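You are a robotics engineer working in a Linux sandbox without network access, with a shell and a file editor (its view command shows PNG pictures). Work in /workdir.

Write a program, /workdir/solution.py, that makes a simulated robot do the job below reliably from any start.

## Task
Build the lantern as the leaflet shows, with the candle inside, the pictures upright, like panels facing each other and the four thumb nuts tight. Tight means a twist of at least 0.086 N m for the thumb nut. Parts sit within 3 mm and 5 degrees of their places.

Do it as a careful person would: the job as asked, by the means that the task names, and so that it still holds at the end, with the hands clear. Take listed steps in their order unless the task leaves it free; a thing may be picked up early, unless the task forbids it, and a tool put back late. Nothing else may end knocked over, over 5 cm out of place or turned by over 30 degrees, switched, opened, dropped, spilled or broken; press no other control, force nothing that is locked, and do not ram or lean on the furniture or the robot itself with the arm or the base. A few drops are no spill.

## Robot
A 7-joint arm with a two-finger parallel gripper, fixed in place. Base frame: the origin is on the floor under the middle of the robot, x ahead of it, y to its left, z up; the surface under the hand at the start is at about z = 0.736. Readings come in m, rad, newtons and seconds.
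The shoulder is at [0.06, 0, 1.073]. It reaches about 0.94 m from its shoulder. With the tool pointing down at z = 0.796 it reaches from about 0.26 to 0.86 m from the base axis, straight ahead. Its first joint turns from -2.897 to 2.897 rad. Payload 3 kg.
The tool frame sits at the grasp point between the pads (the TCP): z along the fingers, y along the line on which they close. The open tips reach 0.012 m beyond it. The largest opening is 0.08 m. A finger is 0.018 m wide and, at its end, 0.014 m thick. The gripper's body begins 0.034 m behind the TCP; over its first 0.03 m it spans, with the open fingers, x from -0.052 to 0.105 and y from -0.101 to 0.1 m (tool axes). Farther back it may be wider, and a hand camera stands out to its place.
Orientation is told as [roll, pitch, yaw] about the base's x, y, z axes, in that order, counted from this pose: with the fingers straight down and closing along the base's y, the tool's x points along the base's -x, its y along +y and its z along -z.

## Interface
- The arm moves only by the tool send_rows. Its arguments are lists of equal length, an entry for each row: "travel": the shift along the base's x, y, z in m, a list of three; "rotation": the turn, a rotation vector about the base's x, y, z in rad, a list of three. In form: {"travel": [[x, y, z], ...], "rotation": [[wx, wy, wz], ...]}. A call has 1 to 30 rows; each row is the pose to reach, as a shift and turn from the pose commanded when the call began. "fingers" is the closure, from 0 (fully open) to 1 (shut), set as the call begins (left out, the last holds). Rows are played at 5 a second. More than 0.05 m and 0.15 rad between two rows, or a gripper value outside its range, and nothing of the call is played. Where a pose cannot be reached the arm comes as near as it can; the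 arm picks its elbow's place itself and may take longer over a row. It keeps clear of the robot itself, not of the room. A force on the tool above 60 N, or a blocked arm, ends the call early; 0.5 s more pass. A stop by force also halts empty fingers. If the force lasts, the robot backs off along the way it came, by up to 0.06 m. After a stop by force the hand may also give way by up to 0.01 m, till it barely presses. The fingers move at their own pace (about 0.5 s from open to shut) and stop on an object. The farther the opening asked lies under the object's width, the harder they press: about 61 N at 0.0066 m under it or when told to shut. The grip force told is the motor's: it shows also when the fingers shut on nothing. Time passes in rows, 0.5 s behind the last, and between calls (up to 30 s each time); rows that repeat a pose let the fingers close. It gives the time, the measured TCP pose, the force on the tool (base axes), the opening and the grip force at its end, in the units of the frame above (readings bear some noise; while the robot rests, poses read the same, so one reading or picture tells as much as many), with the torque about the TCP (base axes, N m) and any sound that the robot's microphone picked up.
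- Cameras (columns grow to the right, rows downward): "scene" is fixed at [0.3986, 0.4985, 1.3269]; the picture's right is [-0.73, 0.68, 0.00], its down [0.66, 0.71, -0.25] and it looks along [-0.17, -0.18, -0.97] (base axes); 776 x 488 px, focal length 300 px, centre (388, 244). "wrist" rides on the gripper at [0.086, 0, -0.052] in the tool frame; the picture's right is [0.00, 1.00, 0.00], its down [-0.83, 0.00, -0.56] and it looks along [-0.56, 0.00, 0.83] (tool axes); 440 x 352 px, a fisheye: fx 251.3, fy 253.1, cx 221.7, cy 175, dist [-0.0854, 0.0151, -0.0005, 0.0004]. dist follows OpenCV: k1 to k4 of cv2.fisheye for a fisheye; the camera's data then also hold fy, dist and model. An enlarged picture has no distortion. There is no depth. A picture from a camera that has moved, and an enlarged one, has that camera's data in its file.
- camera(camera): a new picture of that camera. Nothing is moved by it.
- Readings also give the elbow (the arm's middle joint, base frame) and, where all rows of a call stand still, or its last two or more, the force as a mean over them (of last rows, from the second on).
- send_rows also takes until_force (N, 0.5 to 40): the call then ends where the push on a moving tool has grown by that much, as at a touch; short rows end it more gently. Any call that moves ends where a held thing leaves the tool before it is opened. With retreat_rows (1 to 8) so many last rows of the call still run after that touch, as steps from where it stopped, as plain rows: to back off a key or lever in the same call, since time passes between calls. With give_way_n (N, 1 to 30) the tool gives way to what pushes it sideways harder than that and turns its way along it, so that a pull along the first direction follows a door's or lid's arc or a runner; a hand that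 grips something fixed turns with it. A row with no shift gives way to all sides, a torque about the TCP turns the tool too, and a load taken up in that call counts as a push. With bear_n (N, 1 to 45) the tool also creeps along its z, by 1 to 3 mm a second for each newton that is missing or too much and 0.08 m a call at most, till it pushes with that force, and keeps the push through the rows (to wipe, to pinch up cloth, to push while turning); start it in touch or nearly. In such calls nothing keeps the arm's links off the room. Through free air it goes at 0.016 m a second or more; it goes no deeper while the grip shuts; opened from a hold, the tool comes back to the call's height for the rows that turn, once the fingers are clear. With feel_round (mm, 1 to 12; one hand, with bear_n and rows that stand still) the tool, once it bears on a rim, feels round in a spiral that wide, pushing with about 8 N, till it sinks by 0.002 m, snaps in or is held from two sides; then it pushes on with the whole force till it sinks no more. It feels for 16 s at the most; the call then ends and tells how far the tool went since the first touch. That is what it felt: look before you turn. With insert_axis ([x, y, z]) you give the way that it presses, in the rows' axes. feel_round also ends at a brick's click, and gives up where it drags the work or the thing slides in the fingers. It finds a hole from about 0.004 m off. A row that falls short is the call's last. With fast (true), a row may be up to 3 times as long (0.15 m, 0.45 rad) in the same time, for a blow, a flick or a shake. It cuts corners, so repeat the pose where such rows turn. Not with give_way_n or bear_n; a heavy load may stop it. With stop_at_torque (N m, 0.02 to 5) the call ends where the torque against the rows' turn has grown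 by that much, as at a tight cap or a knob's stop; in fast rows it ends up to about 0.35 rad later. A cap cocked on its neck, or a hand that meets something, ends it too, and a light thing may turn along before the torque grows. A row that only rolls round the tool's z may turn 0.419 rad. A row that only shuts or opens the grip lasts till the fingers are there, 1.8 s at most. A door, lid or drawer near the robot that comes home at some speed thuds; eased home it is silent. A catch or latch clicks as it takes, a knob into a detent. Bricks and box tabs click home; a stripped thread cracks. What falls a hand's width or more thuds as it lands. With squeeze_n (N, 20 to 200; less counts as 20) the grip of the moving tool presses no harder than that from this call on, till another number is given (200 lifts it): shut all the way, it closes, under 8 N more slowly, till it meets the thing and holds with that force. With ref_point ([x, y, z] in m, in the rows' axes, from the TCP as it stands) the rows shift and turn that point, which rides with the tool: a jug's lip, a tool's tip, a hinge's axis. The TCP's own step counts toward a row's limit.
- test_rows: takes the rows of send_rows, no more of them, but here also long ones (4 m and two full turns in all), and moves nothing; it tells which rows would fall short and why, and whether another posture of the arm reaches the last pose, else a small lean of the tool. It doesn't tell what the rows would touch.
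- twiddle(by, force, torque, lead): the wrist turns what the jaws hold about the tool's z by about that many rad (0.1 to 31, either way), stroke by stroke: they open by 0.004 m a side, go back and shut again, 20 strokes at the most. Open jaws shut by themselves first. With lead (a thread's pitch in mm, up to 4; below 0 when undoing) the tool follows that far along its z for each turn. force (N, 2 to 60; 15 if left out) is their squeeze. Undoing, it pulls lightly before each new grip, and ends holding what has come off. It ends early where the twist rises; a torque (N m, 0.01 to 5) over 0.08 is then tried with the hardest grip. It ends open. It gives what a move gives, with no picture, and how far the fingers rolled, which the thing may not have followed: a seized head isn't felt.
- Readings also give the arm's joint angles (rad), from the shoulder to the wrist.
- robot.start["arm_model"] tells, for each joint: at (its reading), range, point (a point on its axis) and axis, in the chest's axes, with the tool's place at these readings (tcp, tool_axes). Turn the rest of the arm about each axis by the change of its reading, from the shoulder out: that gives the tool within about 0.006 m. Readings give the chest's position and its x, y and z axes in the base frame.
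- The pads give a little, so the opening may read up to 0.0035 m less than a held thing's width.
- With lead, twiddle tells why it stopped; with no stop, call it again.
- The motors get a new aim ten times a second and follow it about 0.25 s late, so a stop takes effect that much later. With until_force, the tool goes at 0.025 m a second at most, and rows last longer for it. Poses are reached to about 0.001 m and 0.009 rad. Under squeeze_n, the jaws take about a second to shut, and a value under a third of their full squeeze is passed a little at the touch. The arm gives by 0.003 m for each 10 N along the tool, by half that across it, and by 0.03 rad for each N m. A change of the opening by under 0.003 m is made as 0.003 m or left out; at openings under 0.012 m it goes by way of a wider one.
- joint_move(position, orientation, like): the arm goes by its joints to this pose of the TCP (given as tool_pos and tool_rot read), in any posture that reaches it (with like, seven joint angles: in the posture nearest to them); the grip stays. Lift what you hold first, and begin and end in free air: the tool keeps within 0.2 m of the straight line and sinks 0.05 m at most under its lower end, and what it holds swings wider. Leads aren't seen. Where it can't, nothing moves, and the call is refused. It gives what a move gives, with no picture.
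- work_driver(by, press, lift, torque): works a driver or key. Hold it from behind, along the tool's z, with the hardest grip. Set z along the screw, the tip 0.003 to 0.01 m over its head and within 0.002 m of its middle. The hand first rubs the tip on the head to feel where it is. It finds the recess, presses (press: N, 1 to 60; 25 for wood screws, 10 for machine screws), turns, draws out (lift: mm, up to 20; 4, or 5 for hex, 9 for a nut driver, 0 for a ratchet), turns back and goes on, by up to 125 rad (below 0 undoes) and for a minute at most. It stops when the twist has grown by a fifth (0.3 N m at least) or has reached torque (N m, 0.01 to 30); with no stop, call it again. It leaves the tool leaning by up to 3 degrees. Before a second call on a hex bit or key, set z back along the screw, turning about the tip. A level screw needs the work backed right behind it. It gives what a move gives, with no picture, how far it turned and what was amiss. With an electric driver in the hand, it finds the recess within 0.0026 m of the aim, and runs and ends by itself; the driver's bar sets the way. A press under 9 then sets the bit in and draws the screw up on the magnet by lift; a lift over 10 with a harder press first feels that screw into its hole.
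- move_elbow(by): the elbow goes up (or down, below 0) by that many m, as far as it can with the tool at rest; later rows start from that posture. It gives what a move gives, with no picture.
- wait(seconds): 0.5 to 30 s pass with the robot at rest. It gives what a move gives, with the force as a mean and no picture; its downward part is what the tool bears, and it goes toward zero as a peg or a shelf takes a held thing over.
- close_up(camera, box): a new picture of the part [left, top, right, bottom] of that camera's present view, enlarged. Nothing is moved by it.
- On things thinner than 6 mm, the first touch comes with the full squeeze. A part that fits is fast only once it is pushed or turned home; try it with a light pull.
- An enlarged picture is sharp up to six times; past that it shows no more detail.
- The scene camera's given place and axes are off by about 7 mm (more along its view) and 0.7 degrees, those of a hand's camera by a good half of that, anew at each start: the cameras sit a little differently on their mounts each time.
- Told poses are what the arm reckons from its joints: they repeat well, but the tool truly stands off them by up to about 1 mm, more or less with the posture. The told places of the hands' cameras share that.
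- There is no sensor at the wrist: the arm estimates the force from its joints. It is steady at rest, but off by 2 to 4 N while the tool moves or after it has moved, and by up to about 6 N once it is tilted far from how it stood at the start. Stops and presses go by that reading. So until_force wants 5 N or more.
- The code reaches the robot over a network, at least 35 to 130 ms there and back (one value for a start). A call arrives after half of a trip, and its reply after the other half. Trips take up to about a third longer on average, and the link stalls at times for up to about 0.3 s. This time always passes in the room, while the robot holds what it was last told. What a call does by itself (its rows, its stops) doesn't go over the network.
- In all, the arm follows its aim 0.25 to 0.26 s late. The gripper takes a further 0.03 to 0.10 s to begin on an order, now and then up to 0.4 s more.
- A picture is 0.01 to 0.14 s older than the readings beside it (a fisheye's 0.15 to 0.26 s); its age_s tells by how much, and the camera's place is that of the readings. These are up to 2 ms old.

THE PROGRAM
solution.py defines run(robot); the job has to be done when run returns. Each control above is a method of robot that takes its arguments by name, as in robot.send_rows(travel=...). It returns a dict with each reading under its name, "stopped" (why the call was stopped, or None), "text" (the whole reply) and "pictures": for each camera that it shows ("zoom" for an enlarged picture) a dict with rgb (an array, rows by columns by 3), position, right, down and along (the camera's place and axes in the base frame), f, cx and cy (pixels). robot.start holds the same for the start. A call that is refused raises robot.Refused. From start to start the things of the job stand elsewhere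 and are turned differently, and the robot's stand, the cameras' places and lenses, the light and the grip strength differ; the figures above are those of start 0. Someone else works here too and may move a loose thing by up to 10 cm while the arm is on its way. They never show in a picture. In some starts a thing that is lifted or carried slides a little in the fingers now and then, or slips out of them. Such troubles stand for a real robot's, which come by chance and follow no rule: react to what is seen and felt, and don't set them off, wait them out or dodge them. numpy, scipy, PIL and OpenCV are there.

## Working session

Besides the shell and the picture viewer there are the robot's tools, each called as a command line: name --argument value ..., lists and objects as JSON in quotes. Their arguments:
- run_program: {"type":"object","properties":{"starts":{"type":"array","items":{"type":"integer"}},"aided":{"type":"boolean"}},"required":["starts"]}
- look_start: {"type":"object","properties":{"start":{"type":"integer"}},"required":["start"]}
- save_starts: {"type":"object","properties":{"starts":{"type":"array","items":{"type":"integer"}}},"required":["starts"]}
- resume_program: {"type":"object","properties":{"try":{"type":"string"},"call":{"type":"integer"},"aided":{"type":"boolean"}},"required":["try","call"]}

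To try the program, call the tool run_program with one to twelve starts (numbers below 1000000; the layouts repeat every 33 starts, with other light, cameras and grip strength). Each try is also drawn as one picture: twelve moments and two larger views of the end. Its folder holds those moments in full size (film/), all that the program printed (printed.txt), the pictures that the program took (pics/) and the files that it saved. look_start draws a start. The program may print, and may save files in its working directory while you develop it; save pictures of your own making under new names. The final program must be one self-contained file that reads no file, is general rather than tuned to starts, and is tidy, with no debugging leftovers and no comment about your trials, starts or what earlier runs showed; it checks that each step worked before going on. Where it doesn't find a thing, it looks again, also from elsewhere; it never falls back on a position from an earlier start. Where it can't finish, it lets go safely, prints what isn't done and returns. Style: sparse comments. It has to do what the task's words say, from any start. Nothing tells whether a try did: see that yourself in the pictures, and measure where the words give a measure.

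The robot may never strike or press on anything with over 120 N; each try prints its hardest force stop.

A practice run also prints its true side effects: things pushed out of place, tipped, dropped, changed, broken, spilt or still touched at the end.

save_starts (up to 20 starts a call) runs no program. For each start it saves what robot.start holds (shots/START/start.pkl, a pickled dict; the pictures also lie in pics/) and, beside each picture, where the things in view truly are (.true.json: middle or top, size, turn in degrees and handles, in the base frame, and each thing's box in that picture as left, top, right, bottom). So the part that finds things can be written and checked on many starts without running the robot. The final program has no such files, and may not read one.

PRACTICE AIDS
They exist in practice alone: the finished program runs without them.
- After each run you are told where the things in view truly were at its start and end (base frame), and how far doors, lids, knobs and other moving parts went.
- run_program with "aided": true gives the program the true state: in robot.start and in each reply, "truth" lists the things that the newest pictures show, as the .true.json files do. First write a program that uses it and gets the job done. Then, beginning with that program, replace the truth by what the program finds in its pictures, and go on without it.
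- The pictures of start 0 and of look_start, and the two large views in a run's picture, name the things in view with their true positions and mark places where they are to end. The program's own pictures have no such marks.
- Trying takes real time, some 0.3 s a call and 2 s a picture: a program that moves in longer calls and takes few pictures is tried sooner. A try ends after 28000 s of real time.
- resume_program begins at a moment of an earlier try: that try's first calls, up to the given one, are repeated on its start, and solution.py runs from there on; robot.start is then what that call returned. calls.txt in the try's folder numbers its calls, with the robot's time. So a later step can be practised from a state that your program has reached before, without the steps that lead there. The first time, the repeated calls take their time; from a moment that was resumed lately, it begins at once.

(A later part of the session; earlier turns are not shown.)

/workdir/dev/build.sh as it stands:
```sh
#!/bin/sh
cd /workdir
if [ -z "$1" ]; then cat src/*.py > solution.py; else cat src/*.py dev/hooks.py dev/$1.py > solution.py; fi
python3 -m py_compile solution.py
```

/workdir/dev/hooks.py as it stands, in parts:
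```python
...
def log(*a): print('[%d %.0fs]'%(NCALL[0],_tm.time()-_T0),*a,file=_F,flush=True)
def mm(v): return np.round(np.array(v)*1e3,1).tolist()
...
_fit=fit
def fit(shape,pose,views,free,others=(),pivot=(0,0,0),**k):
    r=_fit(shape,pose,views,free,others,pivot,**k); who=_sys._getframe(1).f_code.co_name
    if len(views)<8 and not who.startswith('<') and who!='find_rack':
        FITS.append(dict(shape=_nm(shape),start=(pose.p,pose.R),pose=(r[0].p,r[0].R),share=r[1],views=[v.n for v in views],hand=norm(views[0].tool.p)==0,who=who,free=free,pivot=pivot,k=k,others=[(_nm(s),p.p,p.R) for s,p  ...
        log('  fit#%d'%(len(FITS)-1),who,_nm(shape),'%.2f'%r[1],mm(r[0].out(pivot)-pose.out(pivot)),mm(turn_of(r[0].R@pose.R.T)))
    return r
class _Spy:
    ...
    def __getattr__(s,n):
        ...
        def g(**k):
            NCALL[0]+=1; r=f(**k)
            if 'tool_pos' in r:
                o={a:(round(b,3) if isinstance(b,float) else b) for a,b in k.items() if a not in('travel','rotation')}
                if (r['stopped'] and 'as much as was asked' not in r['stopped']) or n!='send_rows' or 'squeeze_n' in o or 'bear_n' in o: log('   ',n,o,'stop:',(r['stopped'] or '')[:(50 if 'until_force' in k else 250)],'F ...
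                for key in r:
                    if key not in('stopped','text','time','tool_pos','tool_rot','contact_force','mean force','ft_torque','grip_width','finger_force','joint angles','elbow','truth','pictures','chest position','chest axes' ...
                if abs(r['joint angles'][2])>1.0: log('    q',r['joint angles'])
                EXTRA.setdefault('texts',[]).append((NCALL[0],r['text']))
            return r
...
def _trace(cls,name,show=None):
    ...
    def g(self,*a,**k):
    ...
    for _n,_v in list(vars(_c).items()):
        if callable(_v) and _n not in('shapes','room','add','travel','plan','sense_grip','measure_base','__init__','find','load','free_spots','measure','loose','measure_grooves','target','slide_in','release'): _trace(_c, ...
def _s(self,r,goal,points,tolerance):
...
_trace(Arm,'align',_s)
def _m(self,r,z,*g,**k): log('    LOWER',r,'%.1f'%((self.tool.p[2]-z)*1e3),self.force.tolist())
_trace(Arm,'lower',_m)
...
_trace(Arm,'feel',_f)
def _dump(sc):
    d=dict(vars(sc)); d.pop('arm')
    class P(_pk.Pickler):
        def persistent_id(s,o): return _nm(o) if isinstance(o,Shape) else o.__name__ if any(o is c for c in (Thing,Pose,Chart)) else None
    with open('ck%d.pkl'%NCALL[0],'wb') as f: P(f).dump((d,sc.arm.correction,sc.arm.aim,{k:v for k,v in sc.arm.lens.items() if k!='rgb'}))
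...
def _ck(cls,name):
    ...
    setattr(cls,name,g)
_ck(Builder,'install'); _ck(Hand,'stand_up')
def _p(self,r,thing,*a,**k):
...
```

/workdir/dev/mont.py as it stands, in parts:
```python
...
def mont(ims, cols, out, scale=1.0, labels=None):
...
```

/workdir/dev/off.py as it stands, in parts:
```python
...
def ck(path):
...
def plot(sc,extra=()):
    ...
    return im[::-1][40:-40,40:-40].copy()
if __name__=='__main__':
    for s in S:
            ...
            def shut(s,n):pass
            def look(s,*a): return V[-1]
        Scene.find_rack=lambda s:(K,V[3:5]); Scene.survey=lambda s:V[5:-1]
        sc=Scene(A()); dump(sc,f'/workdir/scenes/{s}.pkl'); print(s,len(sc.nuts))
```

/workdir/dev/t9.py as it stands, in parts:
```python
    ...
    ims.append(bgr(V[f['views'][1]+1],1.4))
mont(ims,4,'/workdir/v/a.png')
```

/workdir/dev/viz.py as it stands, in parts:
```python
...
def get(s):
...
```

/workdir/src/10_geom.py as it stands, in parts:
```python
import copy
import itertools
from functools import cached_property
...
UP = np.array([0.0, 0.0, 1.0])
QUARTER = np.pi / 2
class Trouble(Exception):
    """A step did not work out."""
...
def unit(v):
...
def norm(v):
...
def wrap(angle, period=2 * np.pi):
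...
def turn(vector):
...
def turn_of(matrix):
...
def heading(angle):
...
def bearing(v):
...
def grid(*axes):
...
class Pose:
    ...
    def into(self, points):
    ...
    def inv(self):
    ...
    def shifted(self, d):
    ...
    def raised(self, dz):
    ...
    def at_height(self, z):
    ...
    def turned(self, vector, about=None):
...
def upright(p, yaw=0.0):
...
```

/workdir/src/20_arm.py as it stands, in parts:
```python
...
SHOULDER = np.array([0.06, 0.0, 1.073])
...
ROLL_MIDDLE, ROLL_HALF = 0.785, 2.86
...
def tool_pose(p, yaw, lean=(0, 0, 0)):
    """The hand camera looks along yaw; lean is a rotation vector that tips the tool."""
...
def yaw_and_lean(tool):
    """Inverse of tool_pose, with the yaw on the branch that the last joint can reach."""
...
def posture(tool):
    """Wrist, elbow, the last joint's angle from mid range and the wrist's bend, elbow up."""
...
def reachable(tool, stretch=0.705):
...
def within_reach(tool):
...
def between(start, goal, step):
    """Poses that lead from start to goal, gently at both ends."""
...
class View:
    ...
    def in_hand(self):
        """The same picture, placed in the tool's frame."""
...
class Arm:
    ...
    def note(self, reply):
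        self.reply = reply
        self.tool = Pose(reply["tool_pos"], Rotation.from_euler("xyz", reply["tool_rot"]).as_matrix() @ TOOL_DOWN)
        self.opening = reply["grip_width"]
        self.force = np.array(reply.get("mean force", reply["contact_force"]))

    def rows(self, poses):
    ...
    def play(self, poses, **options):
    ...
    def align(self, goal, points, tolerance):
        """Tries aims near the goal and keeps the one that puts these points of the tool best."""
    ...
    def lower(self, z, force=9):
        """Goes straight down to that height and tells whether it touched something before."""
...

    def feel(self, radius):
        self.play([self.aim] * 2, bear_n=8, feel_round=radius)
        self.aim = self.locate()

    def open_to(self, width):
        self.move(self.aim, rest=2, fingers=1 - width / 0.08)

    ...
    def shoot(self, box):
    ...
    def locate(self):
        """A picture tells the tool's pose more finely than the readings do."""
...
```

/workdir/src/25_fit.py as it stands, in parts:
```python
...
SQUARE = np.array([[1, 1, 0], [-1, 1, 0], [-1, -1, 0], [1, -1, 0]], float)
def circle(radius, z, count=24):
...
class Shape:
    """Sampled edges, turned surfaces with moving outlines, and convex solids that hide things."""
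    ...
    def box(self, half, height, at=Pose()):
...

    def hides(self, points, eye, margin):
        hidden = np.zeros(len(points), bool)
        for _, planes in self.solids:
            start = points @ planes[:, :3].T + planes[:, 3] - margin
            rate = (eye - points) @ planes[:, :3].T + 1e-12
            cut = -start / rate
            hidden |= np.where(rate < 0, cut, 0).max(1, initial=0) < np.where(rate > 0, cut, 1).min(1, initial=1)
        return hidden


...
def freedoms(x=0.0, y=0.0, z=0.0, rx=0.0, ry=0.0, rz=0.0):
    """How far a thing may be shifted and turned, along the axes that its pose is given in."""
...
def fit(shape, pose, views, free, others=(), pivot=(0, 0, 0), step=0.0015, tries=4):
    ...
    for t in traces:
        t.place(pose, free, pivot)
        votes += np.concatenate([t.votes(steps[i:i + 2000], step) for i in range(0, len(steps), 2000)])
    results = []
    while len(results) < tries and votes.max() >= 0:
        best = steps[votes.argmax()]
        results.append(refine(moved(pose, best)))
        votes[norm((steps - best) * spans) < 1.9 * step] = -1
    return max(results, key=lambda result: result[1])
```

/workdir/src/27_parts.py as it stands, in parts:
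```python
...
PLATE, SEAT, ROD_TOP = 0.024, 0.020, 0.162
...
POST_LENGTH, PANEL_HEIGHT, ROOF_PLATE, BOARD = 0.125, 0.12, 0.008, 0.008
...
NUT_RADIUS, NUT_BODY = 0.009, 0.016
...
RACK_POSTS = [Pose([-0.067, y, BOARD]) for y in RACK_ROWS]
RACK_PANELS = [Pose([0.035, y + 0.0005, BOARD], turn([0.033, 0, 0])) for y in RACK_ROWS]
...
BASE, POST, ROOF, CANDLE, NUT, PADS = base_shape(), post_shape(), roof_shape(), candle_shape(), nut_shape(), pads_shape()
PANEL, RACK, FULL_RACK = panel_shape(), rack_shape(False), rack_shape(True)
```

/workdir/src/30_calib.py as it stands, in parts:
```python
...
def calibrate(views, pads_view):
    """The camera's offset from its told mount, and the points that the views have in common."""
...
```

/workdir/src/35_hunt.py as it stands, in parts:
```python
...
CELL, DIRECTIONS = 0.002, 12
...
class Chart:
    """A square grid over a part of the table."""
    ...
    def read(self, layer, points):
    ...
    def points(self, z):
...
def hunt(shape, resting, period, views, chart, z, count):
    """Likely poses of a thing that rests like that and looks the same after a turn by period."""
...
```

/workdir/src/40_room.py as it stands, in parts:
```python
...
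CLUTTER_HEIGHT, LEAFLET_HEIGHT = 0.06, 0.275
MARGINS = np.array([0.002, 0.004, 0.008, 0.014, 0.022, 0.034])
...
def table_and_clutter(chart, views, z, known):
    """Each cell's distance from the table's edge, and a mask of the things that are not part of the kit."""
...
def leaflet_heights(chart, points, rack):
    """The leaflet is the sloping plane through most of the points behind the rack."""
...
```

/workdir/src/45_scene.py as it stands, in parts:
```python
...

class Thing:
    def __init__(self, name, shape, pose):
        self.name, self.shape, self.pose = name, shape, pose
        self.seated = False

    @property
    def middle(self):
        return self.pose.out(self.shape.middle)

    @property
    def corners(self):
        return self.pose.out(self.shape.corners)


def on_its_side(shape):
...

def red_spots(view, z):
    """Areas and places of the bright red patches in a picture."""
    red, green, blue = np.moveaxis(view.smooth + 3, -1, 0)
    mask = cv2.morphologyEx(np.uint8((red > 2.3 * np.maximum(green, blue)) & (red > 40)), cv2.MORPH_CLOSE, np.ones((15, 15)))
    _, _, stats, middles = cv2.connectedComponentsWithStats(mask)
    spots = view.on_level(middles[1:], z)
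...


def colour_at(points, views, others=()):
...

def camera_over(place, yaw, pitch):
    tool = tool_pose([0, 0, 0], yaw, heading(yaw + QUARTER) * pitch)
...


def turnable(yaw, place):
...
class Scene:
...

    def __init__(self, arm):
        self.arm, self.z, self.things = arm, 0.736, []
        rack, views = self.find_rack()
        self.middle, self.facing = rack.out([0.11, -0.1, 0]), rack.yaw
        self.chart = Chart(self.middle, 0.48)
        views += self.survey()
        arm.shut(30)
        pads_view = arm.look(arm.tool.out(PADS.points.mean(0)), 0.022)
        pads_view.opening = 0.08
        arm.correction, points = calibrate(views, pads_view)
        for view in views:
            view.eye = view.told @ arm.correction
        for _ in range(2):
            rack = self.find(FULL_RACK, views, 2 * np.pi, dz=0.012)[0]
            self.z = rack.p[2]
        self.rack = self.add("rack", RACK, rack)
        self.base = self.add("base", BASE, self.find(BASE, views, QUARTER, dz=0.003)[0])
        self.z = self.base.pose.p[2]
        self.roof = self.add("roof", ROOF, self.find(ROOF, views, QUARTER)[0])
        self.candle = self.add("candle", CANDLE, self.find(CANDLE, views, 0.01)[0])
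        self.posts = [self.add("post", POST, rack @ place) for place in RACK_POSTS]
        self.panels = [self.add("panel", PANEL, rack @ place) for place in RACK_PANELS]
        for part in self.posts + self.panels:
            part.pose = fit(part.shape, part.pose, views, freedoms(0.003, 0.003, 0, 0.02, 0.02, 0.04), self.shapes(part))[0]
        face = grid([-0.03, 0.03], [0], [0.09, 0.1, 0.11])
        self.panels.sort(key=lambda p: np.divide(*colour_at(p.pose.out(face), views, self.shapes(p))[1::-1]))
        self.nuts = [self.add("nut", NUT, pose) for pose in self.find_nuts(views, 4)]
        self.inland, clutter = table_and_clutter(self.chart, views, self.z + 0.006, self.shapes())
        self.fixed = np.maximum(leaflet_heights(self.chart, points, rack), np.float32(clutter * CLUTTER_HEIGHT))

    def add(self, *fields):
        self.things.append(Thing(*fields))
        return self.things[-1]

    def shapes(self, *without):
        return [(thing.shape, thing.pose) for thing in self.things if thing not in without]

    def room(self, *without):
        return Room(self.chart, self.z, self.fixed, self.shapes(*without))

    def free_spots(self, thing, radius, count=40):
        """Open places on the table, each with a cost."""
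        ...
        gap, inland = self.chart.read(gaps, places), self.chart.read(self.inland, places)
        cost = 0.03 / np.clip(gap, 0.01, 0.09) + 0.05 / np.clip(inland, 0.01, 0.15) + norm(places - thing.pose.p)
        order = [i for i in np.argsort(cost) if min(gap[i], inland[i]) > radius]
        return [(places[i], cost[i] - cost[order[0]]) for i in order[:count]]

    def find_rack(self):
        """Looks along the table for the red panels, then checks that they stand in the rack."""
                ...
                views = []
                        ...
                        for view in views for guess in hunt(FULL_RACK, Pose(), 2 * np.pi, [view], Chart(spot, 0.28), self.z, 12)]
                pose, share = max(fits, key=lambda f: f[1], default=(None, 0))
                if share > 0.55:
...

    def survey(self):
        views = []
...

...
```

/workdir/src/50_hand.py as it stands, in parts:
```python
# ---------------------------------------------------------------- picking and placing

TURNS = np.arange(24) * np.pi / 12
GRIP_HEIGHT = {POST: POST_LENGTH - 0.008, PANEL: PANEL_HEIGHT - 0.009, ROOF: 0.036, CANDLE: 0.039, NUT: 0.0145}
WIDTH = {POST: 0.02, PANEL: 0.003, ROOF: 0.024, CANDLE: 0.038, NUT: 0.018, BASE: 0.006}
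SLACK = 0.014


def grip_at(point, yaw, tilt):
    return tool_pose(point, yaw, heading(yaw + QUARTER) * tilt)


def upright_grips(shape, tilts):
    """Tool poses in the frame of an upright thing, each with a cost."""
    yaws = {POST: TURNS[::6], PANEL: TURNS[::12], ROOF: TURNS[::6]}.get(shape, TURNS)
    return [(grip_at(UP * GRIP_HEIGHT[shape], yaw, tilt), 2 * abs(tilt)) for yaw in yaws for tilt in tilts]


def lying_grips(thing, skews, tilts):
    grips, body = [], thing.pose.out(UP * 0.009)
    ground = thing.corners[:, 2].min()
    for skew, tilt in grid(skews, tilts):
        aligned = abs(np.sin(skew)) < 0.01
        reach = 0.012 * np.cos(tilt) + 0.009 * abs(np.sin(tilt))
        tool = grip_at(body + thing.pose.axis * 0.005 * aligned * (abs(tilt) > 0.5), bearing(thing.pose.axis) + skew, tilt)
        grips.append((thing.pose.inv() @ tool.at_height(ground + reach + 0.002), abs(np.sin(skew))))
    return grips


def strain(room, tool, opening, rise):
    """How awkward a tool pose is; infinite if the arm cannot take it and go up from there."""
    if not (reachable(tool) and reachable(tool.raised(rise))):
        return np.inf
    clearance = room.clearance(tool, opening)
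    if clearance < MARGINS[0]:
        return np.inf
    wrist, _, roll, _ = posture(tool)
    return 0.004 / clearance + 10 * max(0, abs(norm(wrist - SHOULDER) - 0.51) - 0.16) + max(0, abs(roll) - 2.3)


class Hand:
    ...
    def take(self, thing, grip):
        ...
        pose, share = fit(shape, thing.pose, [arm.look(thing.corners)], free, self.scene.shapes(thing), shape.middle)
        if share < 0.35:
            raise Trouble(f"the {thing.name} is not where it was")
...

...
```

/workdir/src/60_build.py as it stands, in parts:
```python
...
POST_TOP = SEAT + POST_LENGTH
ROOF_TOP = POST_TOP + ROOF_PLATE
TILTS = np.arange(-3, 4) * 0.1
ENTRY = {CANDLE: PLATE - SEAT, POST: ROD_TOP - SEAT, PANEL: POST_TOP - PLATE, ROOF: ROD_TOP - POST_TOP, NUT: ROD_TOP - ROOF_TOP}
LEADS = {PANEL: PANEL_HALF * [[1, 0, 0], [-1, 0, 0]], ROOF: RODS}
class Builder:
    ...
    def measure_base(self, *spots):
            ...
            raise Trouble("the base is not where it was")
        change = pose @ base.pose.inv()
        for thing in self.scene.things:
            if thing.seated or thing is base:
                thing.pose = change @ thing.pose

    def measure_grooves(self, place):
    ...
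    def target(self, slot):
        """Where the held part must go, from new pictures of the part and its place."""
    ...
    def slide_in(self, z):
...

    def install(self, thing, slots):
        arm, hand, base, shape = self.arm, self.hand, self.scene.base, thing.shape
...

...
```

```bash
cd /workdir
python3 - <<'E'
p='src/20_arm.py'; s=open(p).read()
s=s.replace('''        self.play([self.aim] * 2, bear_n=8, feel_round=radius)
        self.aim = self.locate()
''','''        self.play([self.aim] * 2, bear_n=8, feel_round=radius, insert_axis=[0, 0, -1])
        self.aim = self.locate()

    def twiddle(self, by, force, torque, lead):
        """Turns what is between the jaws and tells whether that torque was reached."""
        self.note(self.robot.twiddle(by=float(by), force=force, torque=torque, lead=float(np.sign(by)) * lead * 1000))
        self.aim = self.locate()
        return "torque asked" in (self.reply["stopped"] or "")

    def raise_elbow(self):
        if norm(self.reply["elbow"] - posture(self.tool)[1]) > 0.1:
            with contextlib.suppress(self.robot.Refused):
                self.note(self.robot.move_elbow(by=0.2))
''')
s=s.replace('''        self.force = np.array(reply.get("mean force", reply["contact_force"]))
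''','')
s=s.replace("fingers=1 - width / 0.08)","fingers=max(0, 1 - width / 0.08))")
open(p,'w').write(s)
p='src/10_geom.py'; s=open(p).read()
s=s.replace("import copy\n","import contextlib\nimport copy\n")
open(p,'w').write(s)

p='src/45_scene.py'; s=open(p).read()
a=s.index('class Thing'); b=s.index('    @property\n    def middle')
s=s[:a]+'''class Thing:
    def __init__(self, name, shape, pose, host=None):
        self.name, self.shape, self.pose, self.host = name, shape, pose, host

    @property
    def standing(self):
        return self.pose.tilt < 0.3

'''+s[b:]
s=s.replace('''def red_spots''','''RESTS = {FULL_RACK: [(Pose(), 2 * np.pi)], RACK: [(Pose(), 2 * np.pi)], BASE: [(Pose(), QUARTER)], ROOF: [(Pose(), QUARTER)],
         CANDLE: [(Pose(), 0.01), (on_its_side(CANDLE), 2 * np.pi)], NUT: [(on_its_side(NUT), 2 * np.pi), (Pose(), 0.01)],
         POST: [(on_its_side(POST), np.pi), (Pose(), QUARTER)], PANEL: [(on_its_side(PANEL), np.pi)]}


def sliding(shape, pose, distance, dz=0.0):
    """The freedoms of a thing that rests on a level surface."""
    standing = pose.tilt < 0.3
    lean = 0.03 * (standing and shape in (POST, PANEL))
    spin = min(0.3, distance / norm((pose.out(shape.corners) - pose.out(shape.middle))[:, :2]).max())
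    return freedoms(distance, distance, dz, lean, lean, 0 if standing and shape in (NUT, CANDLE) else spin)


def red_spots''')
s=s.replace('''def camera_over''','''def looks_brassy(place, views):
    red, green, blue = colour_at(place + circle(0.004, 0, 8), views)
    return green > 1.45 * blue and 0.5 < green / red < 1.15


def camera_over''')
a=s.index('    def __init__(self, arm):'); b=s.index('    def shapes(self')
s=s[:a]+'''    def __init__(self, arm):
        self.arm, self.z, self.things = arm, 0.736, []
        rack, views = self.find_rack()
        self.middle, self.facing = rack.out([0.11, -0.1, 0]), rack.yaw
        self.chart = Chart(self.middle, 0.48)
        self.views = views = views + self.survey(self.middle)
        arm.shut(30)
        pads_view = arm.look(arm.tool.out(PADS.points.mean(0)), 0.022)
        pads_view.opening = 0.08
        arm.correction, points = calibrate(views, pads_view)
        for view in views:
            view.eye = view.told @ arm.correction
        for _ in range(2):
            guesses = hunt(FULL_RACK, Pose(), 2 * np.pi, views, self.chart, self.z, 3)
            rack = best_of(fit(FULL_RACK, g, views, sliding(RACK, g, 0.006, 0.012), step=0.002, tries=2) for g in guesses)[0]
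            self.z = rack.p[2]
        self.rack = self.add("rack", RACK, rack)
        self.posts = [self.add("post", POST, rack @ place, self.rack) for place in RACK_POSTS]
        self.panels = [self.add("panel", PANEL, rack @ place, self.rack) for place in RACK_PANELS]
        for part in self.posts + self.panels:
            part.pose = self.match(part, part.pose, 0.003)[0]
        face = grid([-0.03, 0.03], [0], [0.09, 0.1, 0.11])
        self.panels.sort(key=lambda p: np.divide(*colour_at(p.pose.out(face), views, self.shapes(p))[1::-1]))
        self.base, self.roof, self.candle = self.add("base", BASE), self.add("roof", ROOF), self.add("candle", CANDLE)
        self.nuts = [self.add("nut", NUT) for _ in RODS]
        for group in [self.base], [self.roof], [self.candle], self.nuts:
            self.find(group, self.middle)
            self.z = self.base.pose.p[2]
        self.inland, clutter = table_and_clutter(self.chart, views, self.z + 0.006, self.shapes())
        self.fixed = np.maximum(leaflet_heights(self.chart, points, rack), np.float32(clutter * CLUTTER_HEIGHT))

    def add(self, name, shape, pose=None, host=None):
        self.things.append(Thing(name, shape, pose, host))
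        return self.things[-1]

    def move(self, thing, pose):
        for other in self.things:
            if other.host is thing:
                other.pose = pose @ thing.pose.inv() @ other.pose
        thing.pose = pose

'''+s[b:]
s=s.replace("for thing in self.things if thing not in without]","for thing in self.things if thing.pose and thing not in without]")
s=s.replace("norm(places - thing.pose.p)","norm(places - thing.middle)").replace("radius, count=40):","radius):").replace("order[:count]]","order]")
s=s.replace('''                pose, share = max(fits, key=lambda f: f[1], default=(None, 0))''','''                pose, share = best_of(fits)''')
a=s.index('    def survey(self')
s=s[:a]+'''    def survey(self, middle):
        views, around = [], upright(middle, self.facing).at_height(self.z)
        self.arm.glide(self.arm.aim.at_height(self.z + 0.36))
        for x, y, pitch in self.VIEWPOINTS:
            place = around.out([x, y, 0.43])
            self.arm.glide(camera_over(place, turnable(bearing(middle - place), place), pitch))
            views += [self.arm.shoot(tile) for tile in self.TILES]
        return views

    def match(self, thing, guess, distance, tries=2):
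        """Fits a thing to the last survey, with all that it carries."""
        others = [(t.shape, guess @ thing.pose.inv() @ t.pose if t.host is thing else t.pose)
                  for t in self.things if t.pose and t is not thing]
        free = sliding(thing.shape, guess, distance, 0.003 * (thing.shape is BASE))
        return fit(thing.shape, guess, self.views, free, others, thing.shape.middle, step=0.0018, tries=tries)

    def sightings(self, thing, resting, period, z):
        """Fitted poses of things like this one in the last survey."""
        shape, found = thing.shape, []
        for guess in hunt(shape, resting, period, self.views, self.chart, z, 300 if shape is NUT else 6):
            middle, turns = guess.out(shape.middle), [0]
            if self.taken(middle, thing) or any(share > 0.5 and norm(p.out(shape.middle) - middle) < 0.014 for p, share in found):
                continue
            if shape is NUT:
                middle, turns = guess.out(UP * NUT_RADIUS), np.arange(0, period, 0.63)
                if not looks_brassy(middle, self.views) or self.match(thing, guess, 0.004, 1)[1] < 0.33:
                    continue
            elif shape in (BASE, RACK) and thing.pose:
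                turns = [np.rint(wrap(thing.pose.yaw - guess.yaw) / QUARTER) * QUARTER]
            found.append(best_of(self.match(thing, guess.turned(UP * yaw, middle), 0.005, 1 + (len(turns) == 1)) for yaw in turns))
        return found

    def taken(self, point, thing):
        others = [t for t in self.things if t.pose and t is not thing and t.host is not thing]
        return any(t.shape.holds(t.pose.into(point), 0.001) for t in others)

    def find(self, things, near):
        """Locates like things, with new surveys from other places if need be."""
        missing, roof = list(things), self.roof.pose
        levels = [self.z] + [self.z + BOARD, self.z + PLATE] * (things[0].shape in (NUT, CANDLE, POST))
        levels += [roof.p[2] + ROOF_PLATE] if roof and self.roof.host else []
        for place in [None, near + 0.05 * heading(self.facing), *(self.middle + circle(0.14, 0, 3))]:
            if place is not None:
                self.views = self.survey(place)
            found = []
            for z, (resting, period) in itertools.product(levels, RESTS[things[0].shape]):
                found += self.sightings(missing[0], resting, period, z)
                if sum(share > SURE for _, share in found) >= len(missing):
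                    break
            for pose, share in sorted(found, key=lambda f: -f[1]):
                if missing and share > LIKELY and not self.taken(pose.out(things[0].shape.middle), missing[0]):
                    missing[0].host = None
                    self.move(missing.pop(0), pose)
            if not missing:
                return
        raise Trouble(f"a {missing[0].name} was not found")

    def look_again(self, held):
        self.views = self.survey(self.middle)
        for thing in self.things:
            if thing is not held and thing.host is not self.base:
                pose, share = self.match(thing, thing.pose, 0.006)
                if share > SURE:
                    self.move(thing, pose)
                else:
                    self.find([thing], thing.middle)


'''
s=s.replace("class Thing:","SURE, LIKELY = 0.55, 0.47\n\n\nclass Thing:")
open(p,'w').write(s)

p='src/25_fit.py'; s=open(p).read()
s=s.replace('''    def hides(self''','''    def holds(self, point, margin):
        return any((planes[:, :3] @ point + planes[:, 3]).max() < margin for _, planes in self.solids)

    def hides(self''')
s=s.replace('''def fit(shape''','''def best_of(fits):
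    return max(fits, key=lambda result: result[1], default=(None, 0.0))


def fit(shape''').replace("    return max(results, key=lambda result: result[1])","    return best_of(results)")
open(p,'w').write(s)

open('src/50_hand.py','w').write('''# ---------------------------------------------------------------- picking and placing

TURNS = np.arange(24) * np.pi / 12
GRIP_HEIGHT = {POST: POST_LENGTH - 0.008, PANEL: PANEL_HEIGHT - 0.009, ROOF: 0.036, CANDLE: 0.039, NUT: 0.0145, BASE: 0.148}
SIDE_GRIP = {POST: POST_LENGTH - 0.02, CANDLE: 0.03, NUT: 0.009}
WIDTH = {POST: 0.02, PANEL: 0.003, ROOF: 0.023, CANDLE: 0.038, NUT: 0.017, BASE: 0.006}
SLACK = 0.014
TCP = np.zeros((1, 3))


def grip_at(point, yaw, tilt):
    return tool_pose(point, yaw, heading(yaw + QUARTER) * tilt)


def top_grips(shape, most_tilt):
    """Tool poses in the frame of a standing thing, each with a cost."""
    yaws = {POST: TURNS[::6], PANEL: TURNS[::12], ROOF: TURNS[::6]}.get(shape, TURNS)
    tilts = np.arange(-most_tilt, most_tilt + 0.01, 0.1)
    return [(grip_at(UP * GRIP_HEIGHT[shape], yaw, tilt), 2 * abs(tilt)) for yaw in yaws for tilt in tilts]


def side_grips(thing, slants):
    """Grips across a lying thing; with a positive slant the hand comes from over its top end."""
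    grips, ground = [], thing.corners[:, 2].min()
    for side, slant in grid([1, -1], slants):
        point = thing.pose.out(UP * (SIDE_GRIP[thing.shape] + 0.007 * np.sin(slant)))
        tool = grip_at(point, bearing(side * thing.pose.axis), side * slant)
        lowest = ground + 0.012 * np.cos(slant) + 0.009 * abs(np.sin(slant)) + 0.002
        grips.append((thing.pose.inv() @ tool.at_height(max(point[2], lowest)), 0.2 * abs(slant)))
    return grips


def rod_grips():
    return [(tool_pose(rod + UP * GRIP_HEIGHT[BASE], bearing(rod) + side, heading(bearing(rod) + QUARTER) * lean), abs(lean - 0.05))
            for rod in RODS for side in (QUARTER, -QUARTER) for lean in (0.05, 0.1, 0.15)]


def from_above(place):
    return reachable(tool_pose(place, bearing(place - SHOULDER))) and norm((place - SHOULDER)[:2]) > 0.33


def strain(room, tool, opening, rise):
    """How awkward a tool pose is; infinite if the arm cannot take it and go up from there."""
    if not (reachable(tool) and reachable(tool.raised(rise))):
        return np.inf
    clearance = room.clearance(tool, opening)
    if clearance < MARGINS[0]:
        return np.inf
    wrist, _, roll, _ = posture(tool)
    return 0.004 / clearance + 10 * max(0, abs(norm(wrist - SHOULDER) - 0.51) - 0.16) + max(0, abs(roll) - 2.3)


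class Hand:
    def __init__(self, arm, scene):
        self.arm, self.scene = arm, scene
        self.held, self.grip = None, None

    def travel(self, goal):
        """Goes up, across and down to the goal, no higher than it must."""
        arm, start = self.arm, self.arm.aim
        if norm((goal.p - start.p)[:2]) < 0.006 and norm(turn_of(goal.R @ start.R.T)) < 0.05:
            return arm.glide(goal)
        room, routes = self.scene.room(self.held), []
        load = self.grip.out(np.vstack([self.held.shape.points, self.held.shape.corners])) if self.held else TCP
        straight, aside = between(start, goal, 0.01), unit(np.cross(UP, goal.p - start.p))
        for offset in (0, 0.04, -0.04, 0.08, -0.08) if self.held is self.scene.base else (0,):
            via = straight[len(straight) // 2].shifted(offset * aside)
            path = between(start, via, 0.02) + between(via, goal, 0.02)
            z = max(start.p[2], goal.p[2], room.z + 0.05)
            while z < room.z + 0.36 and any(room.clearance(pose.at_height(z), arm.opening, load) < 0.014 for pose in path):
                z += 0.01
            routes.append((z + 0.1 * abs(offset), [pose.at_height(z) for pose in ([start, via, goal] if offset else [start, goal])]))
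        arm.glide(*min(routes, key=lambda route: route[0])[1], goal)
        arm.raise_elbow()

    def plan(self, thing, grips, goals, rise=0.04):
        """The best grip of a thing together with one of its goals, or None."""
        room, opening = self.scene.room(thing), WIDTH[thing.shape] + SLACK
        if thing is self.held:
            picks = [(0, self.grip.inv())]
        else:
            picks = [(cost + strain(room, thing.pose @ grip, opening, 0.04), grip) for grip, cost in grips]
        goals, least, best = sorted(goals, key=lambda g: g[1]), np.inf, None
        for pick, grip in sorted(picks, key=lambda p: p[0])[:30]:
            for goal, cost in goals:
                if pick + cost + 0.15 >= least:
                    break
                total = pick + cost + strain(room, goal @ grip, opening - 0.004, rise)
                if total < least:
                    least, best = total, (grip, goal)
        return best

    def take(self, thing, grip):
        arm, shape = self.arm, thing.shape
        if thing is self.held:
            return
        arm.open_to(WIDTH[shape] + SLACK)
        self.travel((thing.pose @ grip).raised(0.04))
        free = sliding(shape, thing.pose, 0.006)
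        pose, share = fit(shape, thing.pose, [arm.look(thing.corners)], free, self.scene.shapes(thing), shape.middle)
        if share < LIKELY:
            raise Trouble(f"the {thing.name} is not where it was")
        self.scene.move(thing, pose)
        arm.align((pose @ grip).raised(0.032), TCP, 0.0008)
        if arm.lower((pose @ grip).p[2]) and arm.tool.p[2] > (pose @ grip).p[2] + 0.002:
            raise Trouble(f"the hand met something at the {thing.name}")
        arm.shut(40 if shape is CANDLE else 200)
        if not -0.002 < arm.opening - WIDTH[shape] < 0.004:
            raise Trouble(f"the fingers missed the {thing.name}")
        self.held, self.grip, thing.host = thing, arm.locate().inv() @ pose, None

    def sense_grip(self):
        """Measures how the held thing sits, allowing for a slide in the fingers."""
        arm, shape = self.arm, self.held.shape
        views, pivot = [arm.look((arm.tool @ self.grip).out(shape.corners), 0.012).in_hand()], self.grip.into(TCP[0])
        rocking = np.array([0.015, 0.03, 0.03]) * (shape not in (NUT, CANDLE))
        grip, share = fit(shape, self.grip, views, freedoms(0.002, 0.001, 0.002, *rocking), pivot=pivot, step=0.001)
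        wide = freedoms(0.008, 0.001, 0.012, 0.15 * (shape is BASE), 0.25)
        slid = fit(shape, grip, views, wide, pivot=pivot, step=0.0015, tries=8)[0]
        slid, slid_share = fit(shape, slid, views, freedoms(0.001, 0.001, 0.001, *rocking), pivot=pivot, step=0.001)
        if max(share, slid_share) < 0.4:
            raise Trouble(f"the {self.held.name} slipped")
        self.grip = slid if slid_share > share + 0.06 else grip
        self.held.pose = arm.tool @ self.grip

    def let_go(self):
        self.held.pose = self.arm.locate() @ self.grip
        self.arm.open_to(self.arm.opening + SLACK - 0.004)
        self.held = None

    def withdraw(self):
        self.arm.glide(self.arm.aim.raised(0.04), step=0.015)

    def set_down(self, goal):
        arm, thing = self.arm, self.held
        self.travel((goal @ self.grip.inv()).raised(0.02))
        self.sense_grip()
        tool = goal @ self.grip.inv()
        arm.glide(tool.raised(0.01))
        arm.lower(tool.p[2] - 0.0005, 15)
        self.let_go()
        if thing.standing:
            thing.pose = upright(thing.pose.p, thing.pose.yaw).at_height(self.scene.z)
        self.withdraw()

    def rearrange(self, thing):
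        """Brings a thing to an open place, standing if that can be done."""
        shape, options = thing.shape, []
        radius = norm(shape.corners[:, :2]).max() + 0.022
        spots = sorted(((place, cost + 1.5 * (not from_above(place + UP * (GRIP_HEIGHT[shape] + 0.06))))
                        for place, cost in self.scene.free_spots(thing, radius)), key=lambda spot: spot[1])[:50]
        if thing.standing or thing is self.held:
            options.append((top_grips(shape, 0.6), Pose()))
        if shape in SIDE_GRIP and not thing.standing:
            lean = 0 if shape is POST else 0.2
            options.append((side_grips(thing, [0.57, 0.8, 0.87]), Pose(UP * lean * WIDTH[shape] / 2, turn([lean, 0, 0]))))
            options.append((side_grips(thing, np.arange(-0.8, 0.9, 0.2)), on_its_side(shape)))
        for grips, resting in options:
            yaws = TURNS[::2] if resting.tilt < 1 else np.array([-0.6, 0, 0.6]) - QUARTER
            goals = [(upright(place, bearing(place - SHOULDER) + yaw) @ resting, cost) for place, cost in spots for yaw in yaws]
            plan = self.plan(thing, grips, goals)
            if plan:
                self.take(thing, plan[0])
                return self.set_down(plan[1])
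        raise Trouble(f"there is no way to move the {thing.name}")


''')

p='src/60_build.py'; s=open(p).read()
s=s.replace("TILTS = np.arange(-3, 4) * 0.1\n","PITCH = 0.001\nSITE = Shape(1).box(0.085, 0.001)\n")
s=s.replace('''        change = pose @ base.pose.inv()
        for thing in self.scene.things:
            if thing.seated or thing is base:
                thing.pose = change @ thing.pose
''','''        self.scene.move(base, pose)
''').replace("if share < 0.35:","if share < LIKELY:")
a=s.index('    def install(')
s=s[:a]+'''    def pick_for(self, thing, slots):
        """Takes a part in a grip that suits one of the slots, and tells which."""
        hand, base, shape = self.hand, self.scene.base, thing.shape
        for _ in range(4):
            goals = [(base.pose @ slot, 0) for slot in slots]
            plan = thing.standing and hand.plan(thing, top_grips(shape, 0.3 * (shape is not NUT)), goals, ENTRY[shape] + 0.016)
            if plan:
                hand.take(thing, plan[0])
                return base.pose.inv() @ plan[1]
            hand.rearrange(thing)
        raise Trouble(f"there is no way to fit the {thing.name}")

    def install(self, thing, slots):
        arm, hand, base, shape = self.arm, self.hand, self.scene.base, thing.shape
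        slot = self.pick_for(thing, slots)
        for _ in range(4):
            tool = self.target(slot) @ hand.grip.inv()
            arm.align(tool.raised(ENTRY[shape] + 0.005), hand.grip.out(LEADS.get(shape, TCP)), 0.0004)
            if self.slide_in(tool.p[2] + THREAD * (shape is NUT)):
                break
            arm.glide(arm.aim.at_height(tool.p[2] + ENTRY[shape] + 0.014), step=0.015)
        else:
            raise Trouble(f"the {thing.name} does not go in")
        if shape is NUT:
            self.start_thread()
        hand.let_go()
        thing.pose, thing.host = base.pose @ slot, base
        if shape is not NUT:
            hand.withdraw()
            self.check(thing)

    def check(self, thing):
        free = sliding(thing.shape, thing.pose, 0.002, 0.005)
        pose, share = fit(thing.shape, thing.pose, [self.arm.look(thing.corners)], free, self.scene.shapes(thing), thing.shape.middle)
        if share < 0.35 or norm(pose.out(thing.shape.middle) - thing.middle) > 0.003:
            thing.pose, thing.host = pose, None
            raise Trouble(f"the {thing.name} does not sit right")

    def start_thread(self):
        arm = self.arm
        axis, roll = arm.tool.out(self.hand.grip.p), posture(arm.aim)[2]
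        angles = np.linspace(0, np.clip(ROLL_HALF - 0.2 + roll, 0.1, 3), 24)
        arm.play([arm.aim.turned(-UP * a, axis).raised(-PITCH * a / (2 * np.pi)) for a in angles], stop_at_torque=0.15)

    def centre_on(self, nut):
        """Puts the open jaws round a nut on its stud, and tells its height over the roof."""
        arm, base = self.arm, self.scene.base
        if norm((arm.tool.p - nut.pose.out(UP * GRIP_HEIGHT[NUT])) * [1, 1, 0.4]) > 0.006:
            arm.open_to(WIDTH[NUT] + SLACK)
            self.hand.travel(tool_pose(nut.pose.out(UP * 0.05), bearing(nut.pose.p - SHOULDER) + ROLL_MIDDLE))
        pose, share = fit(NUT, nut.pose.raised(0.003), [arm.look(nut.corners, 0.012)], freedoms(0.004, 0.004, 0.005), step=0.0008)
        if share < 0.35:
            raise Trouble("a nut is not on its stud")
        tool = tool_pose(pose.out(UP * GRIP_HEIGHT[NUT]), yaw_and_lean(arm.aim)[0])
        arm.align(tool, TCP, 0.0006)
        return base.pose.into(pose.p)[2] - ROOF_TOP

    def follow_lantern(self, nut):
        """Measures by its roof how far the lantern has turned along with a nut."""
        roof, base = self.scene.roof, self.scene.base
        views = [self.arm.shoot(Scene.TILES[i]) for i in range(3)]
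        pose, share = fit(ROOF, roof.pose, views, freedoms(0.003, 0.003, rz=0.25), self.scene.shapes(roof), roof.pose.into(nut.pose.p))
        angle = wrap(pose.yaw - roof.pose.yaw)
        self.scene.move(base, base.pose.turned(UP * angle, nut.pose.p))
        return abs(angle)

    def tighten(self, nut):
        arm = self.arm
        for force in (20, 20, 20, 25, 25, 30, 30):
            turns = self.centre_on(nut) / PITCH
            if not arm.twiddle(np.clip(2 * np.pi * turns + 5, 5, 24), force, 0.08, PITCH):
                continue
            if self.centre_on(nut) > 0.002:
                arm.twiddle(-7, 30, 0.3, PITCH)
                continue
            torque = 0.17
            for _ in range(5):
                reached = arm.twiddle(0.2, 60, torque, PITCH)
                if self.follow_lantern(nut) > 0.05:
                    torque = 0.11
                if reached:
                    return self.hand.withdraw()
        raise Trouble("a nut does not come tight")

    def choose_site(self, small):
        """The best pose for the base with all its rods in easy reach."""
        scene, base = self.scene, self.scene.base
        gaps = cv2.distanceTransform(np.uint8(scene.room(base, *small).heights == 0), cv2.DIST_L2, 5) * CELL
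        steps, rim, options = np.arange(-0.25, 0.25, 0.01), BASE.points[BASE.points[:, 2] == 0], []
        places = grid(scene.middle[0] + steps, scene.middle[1] + steps, [scene.z])
        for spin in np.arange(-0.8, 0.81, 0.1):
            frame = upright([0, 0, 0], base.pose.yaw + spin)
            gap, inland = (scene.chart.read(layer, places[:, None] + frame.out(rim)).min(1) for layer in (gaps, scene.inland))
            reach = norm((places[:, None] + frame.out(RODS) - SHOULDER)[..., :2])
            cost = 0.015 / np.clip(gap, 1e-4, 0.05) + 0.008 / np.clip(inland + 0.005, 1e-4, 0.06) + 0.1 * abs(spin)
            cost += 40 * np.maximum(0, reach.max(1) - EASY_REACH + 0.005) + norm(places - base.pose.p)
            cost += sum(0.2 * (np.abs(frame.into(thing.middle - places)[:, :2]).max(1) < 0.11) for thing in small)
            options.append((cost.min(), frame.shifted(places[cost.argmin()])))
        return min(options, key=lambda option: option[0])[1]

    def bring_base(self):
        """Lifts the base nearer by one rod if the far rods are out of reach."""
        scene, hand, base = self.scene, self.hand, self.scene.base
        if hand.held is not base and norm((base.pose.out(RODS) - SHOULDER)[:, :2]).max() < EASY_REACH + 0.005:
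            return
        small = [scene.candle] + scene.nuts
        site = scene.add("site", SITE, self.choose_site([] if hand.held is base else small))
        try:
            for thing in sorted(small, key=lambda thing: thing is not hand.held):
                if thing is hand.held or hand.held is None and np.abs(site.pose.into(thing.middle)[:2]).max() < 0.11:
                    hand.rearrange(thing)
        finally:
            scene.things.remove(site)
        plan = hand.plan(base, rod_grips(), [(site.pose, 0)])
        if not plan:
            raise Trouble("the base is out of reach")
        hand.take(base, plan[0])
        self.arm.glide(self.arm.aim.raised(0.025), step=0.01)
        hand.sense_grip()
        hand.set_down(site.pose)
        self.measure_base()

    def steps(self):
        scene = self.scene
        yield "base", self.bring_base, ()
        yield "candle", self.install, (scene.candle, [upright(UP * SEAT, yaw) for yaw in TURNS])
        rods = sorted(RODS, key=lambda rod: -norm(scene.base.pose.out(rod) - SHOULDER))
        for post, rod in zip(scene.posts, rods):
            yield "posts", self.install, (post, [upright(rod + UP * SEAT, yaw) for yaw in TURNS[::6]])
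        for panel, side in zip(scene.panels, TURNS[[0, 12, 6, 18]]):
            yield "panels", self.install, (panel, [upright(0.052 * heading(side) + UP * PLATE, side + q) for q in (QUARTER, -QUARTER)])
        yield "roof", self.install, (scene.roof, [upright(UP * POST_TOP, yaw) for yaw in TURNS[::6]])
        for nut, rod in zip(scene.nuts, rods):
            yield "nuts", self.install, (nut, [upright(rod + UP * ROOF_TOP, yaw) for yaw in TURNS])
            yield "nuts", self.tighten, (nut,)

    def recover(self):
        arm, hand = self.arm, self.hand
        arm.aim = arm.locate()
        if hand.held and arm.opening < WIDTH[hand.held.shape] / 2:
            hand.held.pose = (arm.tool @ hand.grip).at_height(self.scene.z)
            hand.held = None
        if not hand.held and arm.reply["finger_force"] > 3:
            arm.open_to(arm.opening + 0.01)
        self.scene.look_again(hand.held)

    def build(self):
        for name, action, arguments in self.steps():
            for attempt in range(5):
                try:
                    if attempt:
                        self.recover()
                    action(*arguments)
                    break
                except Trouble as trouble:
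                    reason = trouble
            else:
                raise Trouble(f"{name}: {reason}")
        self.arm.glide(self.arm.aim.raised(0.12))


def run(robot):
    arm = Arm(robot)
    Builder(arm, Scene(arm)).build()


'''
s=s.replace("PITCH = 0.001\n","PITCH, THREAD = 0.001, 0.0055\nEASY_REACH = 0.775\n")
open(p,'w').write(s)
p='dev/hooks.py'; s=open(p).read()
s=s.replace("_ck(Builder,'install'); _ck(Hand,'stand_up')","for _n in('install','tighten','bring_base'): _ck(Builder,_n)").replace("'load','free_spots',","'load','free_spots','move','match','taken','sightings','let_go','withdraw','pick_for','steps','check','centre_on','follow_lantern',").replace("'find',","")
s=s.replace("self.force.tolist()","self.reply['contact_force']")
s=s.replace("def _dump(sc):","""_trace(Builder,'centre_on',lambda s,r,*a: log('    GAP',mm(r)))
_trace(Scene,'sightings',lambda s,r,t,rest,per,z: log('    sight',t.name,'tilt %.1f dz %.3f'%(rest.tilt,z-s.z),[round(float(x[1]),2) for x in r]))
def _mt(s,r,t,*a):
    if _sys._getframe(2).f_code.co_name in('look_again','__init__'): log('    match',t.name,'%.2f'%r[1],mm(r[0].out(t.shape.middle)-t.middle))
_trace(Scene,'match',_mt)
def _dump(sc):""")
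s=s.replace("'chest position','chest axes')","'chest position','chest axes','strokes')").replace("r['text'].split(']]')[-1][:400] if not r['stopped'] else ''","r['text'].split(']]')[-1][:400].replace('\\n',' ') if not r['stopped'] and n!='twiddle' else ''")
open(p,'w').write(s)
E
dev/build.sh e0; cat > dev/t11.py <<'E'
"""dry run of the planner on saved scenes"""
from off import *
def dry(sc):
    out=[]
    class A:
        aim=tool_pose(sc.middle+UP*.35,bearing(sc.middle)); opening=.03
        def glide(s,*g,**k):
            s.top=max(p.p[2] for p in g); s.short=max(norm(within_reach(p).p-p.p) for p in g); s.aim=g[-1]
            if s.short>.003: out.append('SHORT%.0f'%(s.short*1e3))
        def raise_elbow(s):pass
    a=A(); b=Builder(a,sc); h=b.hand
    def clr(t,tool): return sc.room(t).clearance(tool,WIDTH[t.shape]+.012)*1e3
    def take(t,g):
        a.opening=WIDTH[t.shape]+SLACK; h.travel((t.pose@g).raised(.04)); a.aim=t.pose@g; a.opening=WIDTH[t.shape]
        out.append('%s(%.0f°,%.0f'%(t.name[:3],np.degrees(np.pi-a.aim.tilt),clr(t,a.aim))); h.held,h.grip,t.host=t,g.inv(),None
    def sd(goal):
        t=h.held; h.travel((goal@h.grip.inv()).raised(.02)); tool=goal@h.grip.inv()
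        out.append('>%.0f°,%.0f h%.0f d%.0f %s)'%(np.degrees(np.pi-tool.tilt),clr(t,tool),(a.top-tool.p[2])*1e3,norm(goal.p-t.pose.p)*1e3,'up' if goal.tilt<.5 else 'LIE'))
        t.pose=upright(goal.p,goal.yaw).at_height(sc.z) if goal.tilt<.5 else goal; h.held=None; a.aim=tool.raised(.04)
    h.take=take; h.set_down=sd; h.sense_grip=lambda:0; b.measure_base=lambda:0
    im=None; old=sc.base.pose.out(SQUARE*.07)
    try:
        for name,act,args in b.steps():
            if name=='base': act(); im=plot(sc,[old])
            elif act==b.install:
                t=args[0]; s=b.pick_for(*args); tool=sc.base.pose@s@h.grip.inv(); h.travel(tool.raised(ENTRY[t.shape]+.014))
                out.append('>%.0f°,%.0f)'%(np.degrees(np.pi-tool.tilt),clr(t,tool))); t.pose,t.host=sc.base.pose@s,sc.base; h.held=None; a.aim=tool.raised(.04)
    except Trouble as e: out.append('TROUBLE %s'%e)
    return ' '.join(out).replace(' >','>'),im if im is not None else plot(sc)
if __name__=='__main__':
    ims=[]; names=sys.argv[1:] or S
    for s in names:
        t=time.time(); o,im=dry(ck(f'/workdir/scenes/{s}.pkl')); print(s,round(time.time()-t),o); ims.append(im)
    mont(ims,4,'/workdir/v/a.png',.8,names)
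E
cd dev; python3 t11.py
```

```text
0 5 can(0°,22>0°,14) pos(0°,14>0°,8) pos(0°,14>0°,8) pos(0°,14>0°,8) pos(0°,14>0°,8) pan(2°,8>0°,22) pan(2°,4>0°,22) pan(2°,34>0°,22) pan(2°,22>0°,22) roo(0°,34>0°,34) nut(50°,11>29°,14 h33 d139 up) nut(0°,22>0°,2) nut(46°,16>46°,8 h153 d258 LIE) nut(46°,8>46°,8 h20 d0 LIE) nut(46°,8>46°,8 h20 d0 LIE) nut(46°,8>46°,8 h20 d0 LIE) TROUBLE there is no way to fit the nut
1 4 can(17°,4>17°,22 h100 d260 up) can(0°,22>0°,14) pos(0°,14>0°,8) pos(0°,14>0°,8) pos(0°,14>0°,8) pos(0°,34>0°,8) pan(2°,8>0°,22) pan(2°,4>0°,22) pan(2°,34>0°,22) pan(2°,34>0°,22) roo(0°,34>0°,34) nut(11°,8>11°,14 h84 d83 LIE) nut(0°,14>0°,14 h20 d0 LIE) nut(0°,14>0°,14 h20 d0 LIE) nut(0°,14>0°,14 h20 d0 LIE) TROUBLE there is no way to fit the nut
3 6 can(17°,14>17°,22 h180 d349 up) can(0°,14>0°,14) pos(0°,14>0°,8) pos(0°,14>0°,8) pos(0°,14>0°,8) pos(0°,14>0°,8) pan(2°,8>0°,22) pan(2°,4>0°,22) pan(2°,22>0°,22) pan(2°,34>0°,22) roo(0°,34>0°,34) nut(33°,4>46°,15 h104 d100 up) nut(0°,22>0°,2) nut(23°,14>23°,14 h143 d226 LIE) nut(11°,22>11°,34 h34 d19 LIE) nut(50°,11>29°,14 h43 d14 up) nut(0°,34>0°,2) TROUBLE there is no way to move the nut
5 5 can(6°,22>6°,4) pos(0°,14>0°,8) pos(0°,14>0°,8) pos(0°,14>0°,8) pos(0°,22>0°,8) pan(2°,8>0°,22) pan(2°,4>0°,22) pan(2°,34>0°,22) pan(2°,22>0°,22) roo(6°,14>6°,34) nut(50°,11>29°,14 h43 d52 up) nut(6°,34>6°,34 h36 d42 up) nut(6°,34>6°,34 h20 d0 up) nut(6°,34>6°,34 h20 d0 up) TROUBLE there is no way to fit the nut
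9 1 can(0°,14>0°,8 h150 d490 up) TROUBLE there is no way to move the nut
13 0 TROUBLE there is no way to move the nut
16 0 TROUBLE there is no way to move the nut
20 1 can(0°,8>0°,14 h150 d519 up) TROUBLE there is no way to move the nut
21 3 can(0°,34>0°,14) pos(0°,14>0°,8) pos(0°,14>0°,8) pos(0°,14>0°,8) pos(0°,34>0°,8) pan(2°,8>0°,22) pan(2°,4>0°,22) pan(2°,34>0°,22) pan(2°,34>0°,22) roo(6°,34>6°,22) TROUBLE there is no way to move the nut
25 3 can(23°,34>23°,34 h180 d376 up) can(0°,34>0°,14) pos(0°,14>0°,8) pos(0°,14>0°,8) pos(0°,14>0°,8) pos(0°,14>0°,8) pan(2°,4>0°,22) pan(2°,8>0°,22) pan(2°,14>0°,22) pan(2°,22>0°,22) roo(6°,34>6°,34) TROUBLE there is no way to move the nut
26 0 TROUBLE there is no way to move the nut
30 2 TROUBLE there is no way to move the candle
```

```bash
cd /workdir && cat > dev/e5.py <<'E'
def main(robot):
    a=Arm(robot); rng=np.random.default_rng(int(robot.start['tool_pos'][0]*1e4)); R=[]; EXTRA['R']=R
    az=bearing(a.tool.p-SHOULDER)-1.9*np.sign(bearing(a.tool.p-SHOULDER)+1e-3)
    az=bearing(a.tool.p-SHOULDER)
    home=tool_pose((SHOULDER+.55*heading(az))*[1,1,0]+UP*1.03,az+.785); a.glide(a.aim.at_height(1.03),home)
    for k in range(700):
        r=rng.uniform(.25,.9); z=rng.choice([.75,.9]); tilt=rng.uniform(0,.9 if z<.8 else 1.6)*(k%6>0); d=rng.uniform(-np.pi,np.pi)
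        g=tool_pose((SHOULDER+r*heading(az))*[1,1,0]+UP*z,rng.uniform(-np.pi,np.pi),-tilt*heading(az+d+QUARTER))
        w,e,roll,bend=posture(g)
        if norm(w-SHOULDER)>.73: continue
        ps=between(home,g,.04); ps=ps[::len(ps)//28+1]+[g]
        try: t=robot._r.test_rows(**a.rows(ps))['text']
        except Exception as x: t='REF'+str(x)
        R.append((r,z,tilt,d,g.p,g.R,t))
    log(robot.start['arm_model'])
E
dev/build.sh e5
```

```text
(no output)
```

run_program --starts '[0]'

```text
start 0: the program ran to its end; ended at 35 s after 588 calls; force stops 0; side effects: none; picture: runs/025_start0/film.png
truly, at the start (base frame, m): lantern base middle [0.467, 0.509, 0.817], turned -11.0 degrees; battery candle middle [0.613, 0.524, 0.769], turned 157.0 degrees; lantern roof middle [0.266, 0.473, 0.758], turned -8.0 degrees; grooved post middle [0.207, 0.604, 0.806], turned -8.0 degrees; red lantern panel middle [0.309, 0.589, 0.804], turned -8.0 degrees; grooved post middle [0.213, 0.649, 0.806], turned -8.0 degrees; cream lantern panel middle [0.315, 0.633, 0.804], turned -8.0 degrees; grooved post middle [0.219, 0.693, 0.806], turned -8.0 degrees; red lantern panel middle [0.321, 0.678, 0.804], turned -8.0 degrees; grooved post middle [0.225, 0.738, 0.806], turned -8.0 degrees; cream lantern panel middle [0.327, 0.722, 0.804], turned -8.0 degrees; thumb nut middle [0.444, 0.35, 0.745], turned 43.0 degrees; thumb nut middle [0.443, 0.689, 0.745], turned -63.0 degrees; thumb nut middle [0.535, 0.291, 0.745], turned -29.0 degrees; thumb nut middle [0.46, 0.629, 0.745], turned -61.0 degrees; small pitcher middle [0.126, 0.507, 0.763], turned -7.0 degrees
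truly, at the end (base frame, m): lantern base middle [0.467, 0.509, 0.817], turned -11.0 degrees; battery candle middle [0.613, 0.524, 0.769], turned 157.0 degrees; lantern roof middle [0.266, 0.473, 0.758], turned -8.0 degrees; grooved post middle [0.207, 0.604, 0.806], turned -8.0 degrees; red lantern panel middle [0.309, 0.589, 0.804], turned -8.0 degrees; grooved post middle [0.213, 0.649, 0.806], turned -8.0 degrees; cream lantern panel middle [0.315, 0.633, 0.804], turned -8.0 degrees; grooved post middle [0.219, 0.693, 0.806], turned -8.0 degrees; red lantern panel middle [0.321, 0.678, 0.804], turned -8.0 degrees; grooved post middle [0.225, 0.738, 0.806], turned -8.0 degrees; cream lantern panel middle [0.327, 0.722, 0.804], turned -8.0 degrees; thumb nut middle [0.444, 0.35, 0.745], turned 43.0 degrees; thumb nut middle [0.443, 0.689, 0.745], turned -63.0 degrees; thumb nut middle [0.535, 0.291, 0.745], turned -29.0 degrees; thumb nut middle [0.46, 0.629, 0.745], turned -61.0 degrees; small pitcher middle [0.126, 0.507, 0.763], turned -7.0 degrees
```

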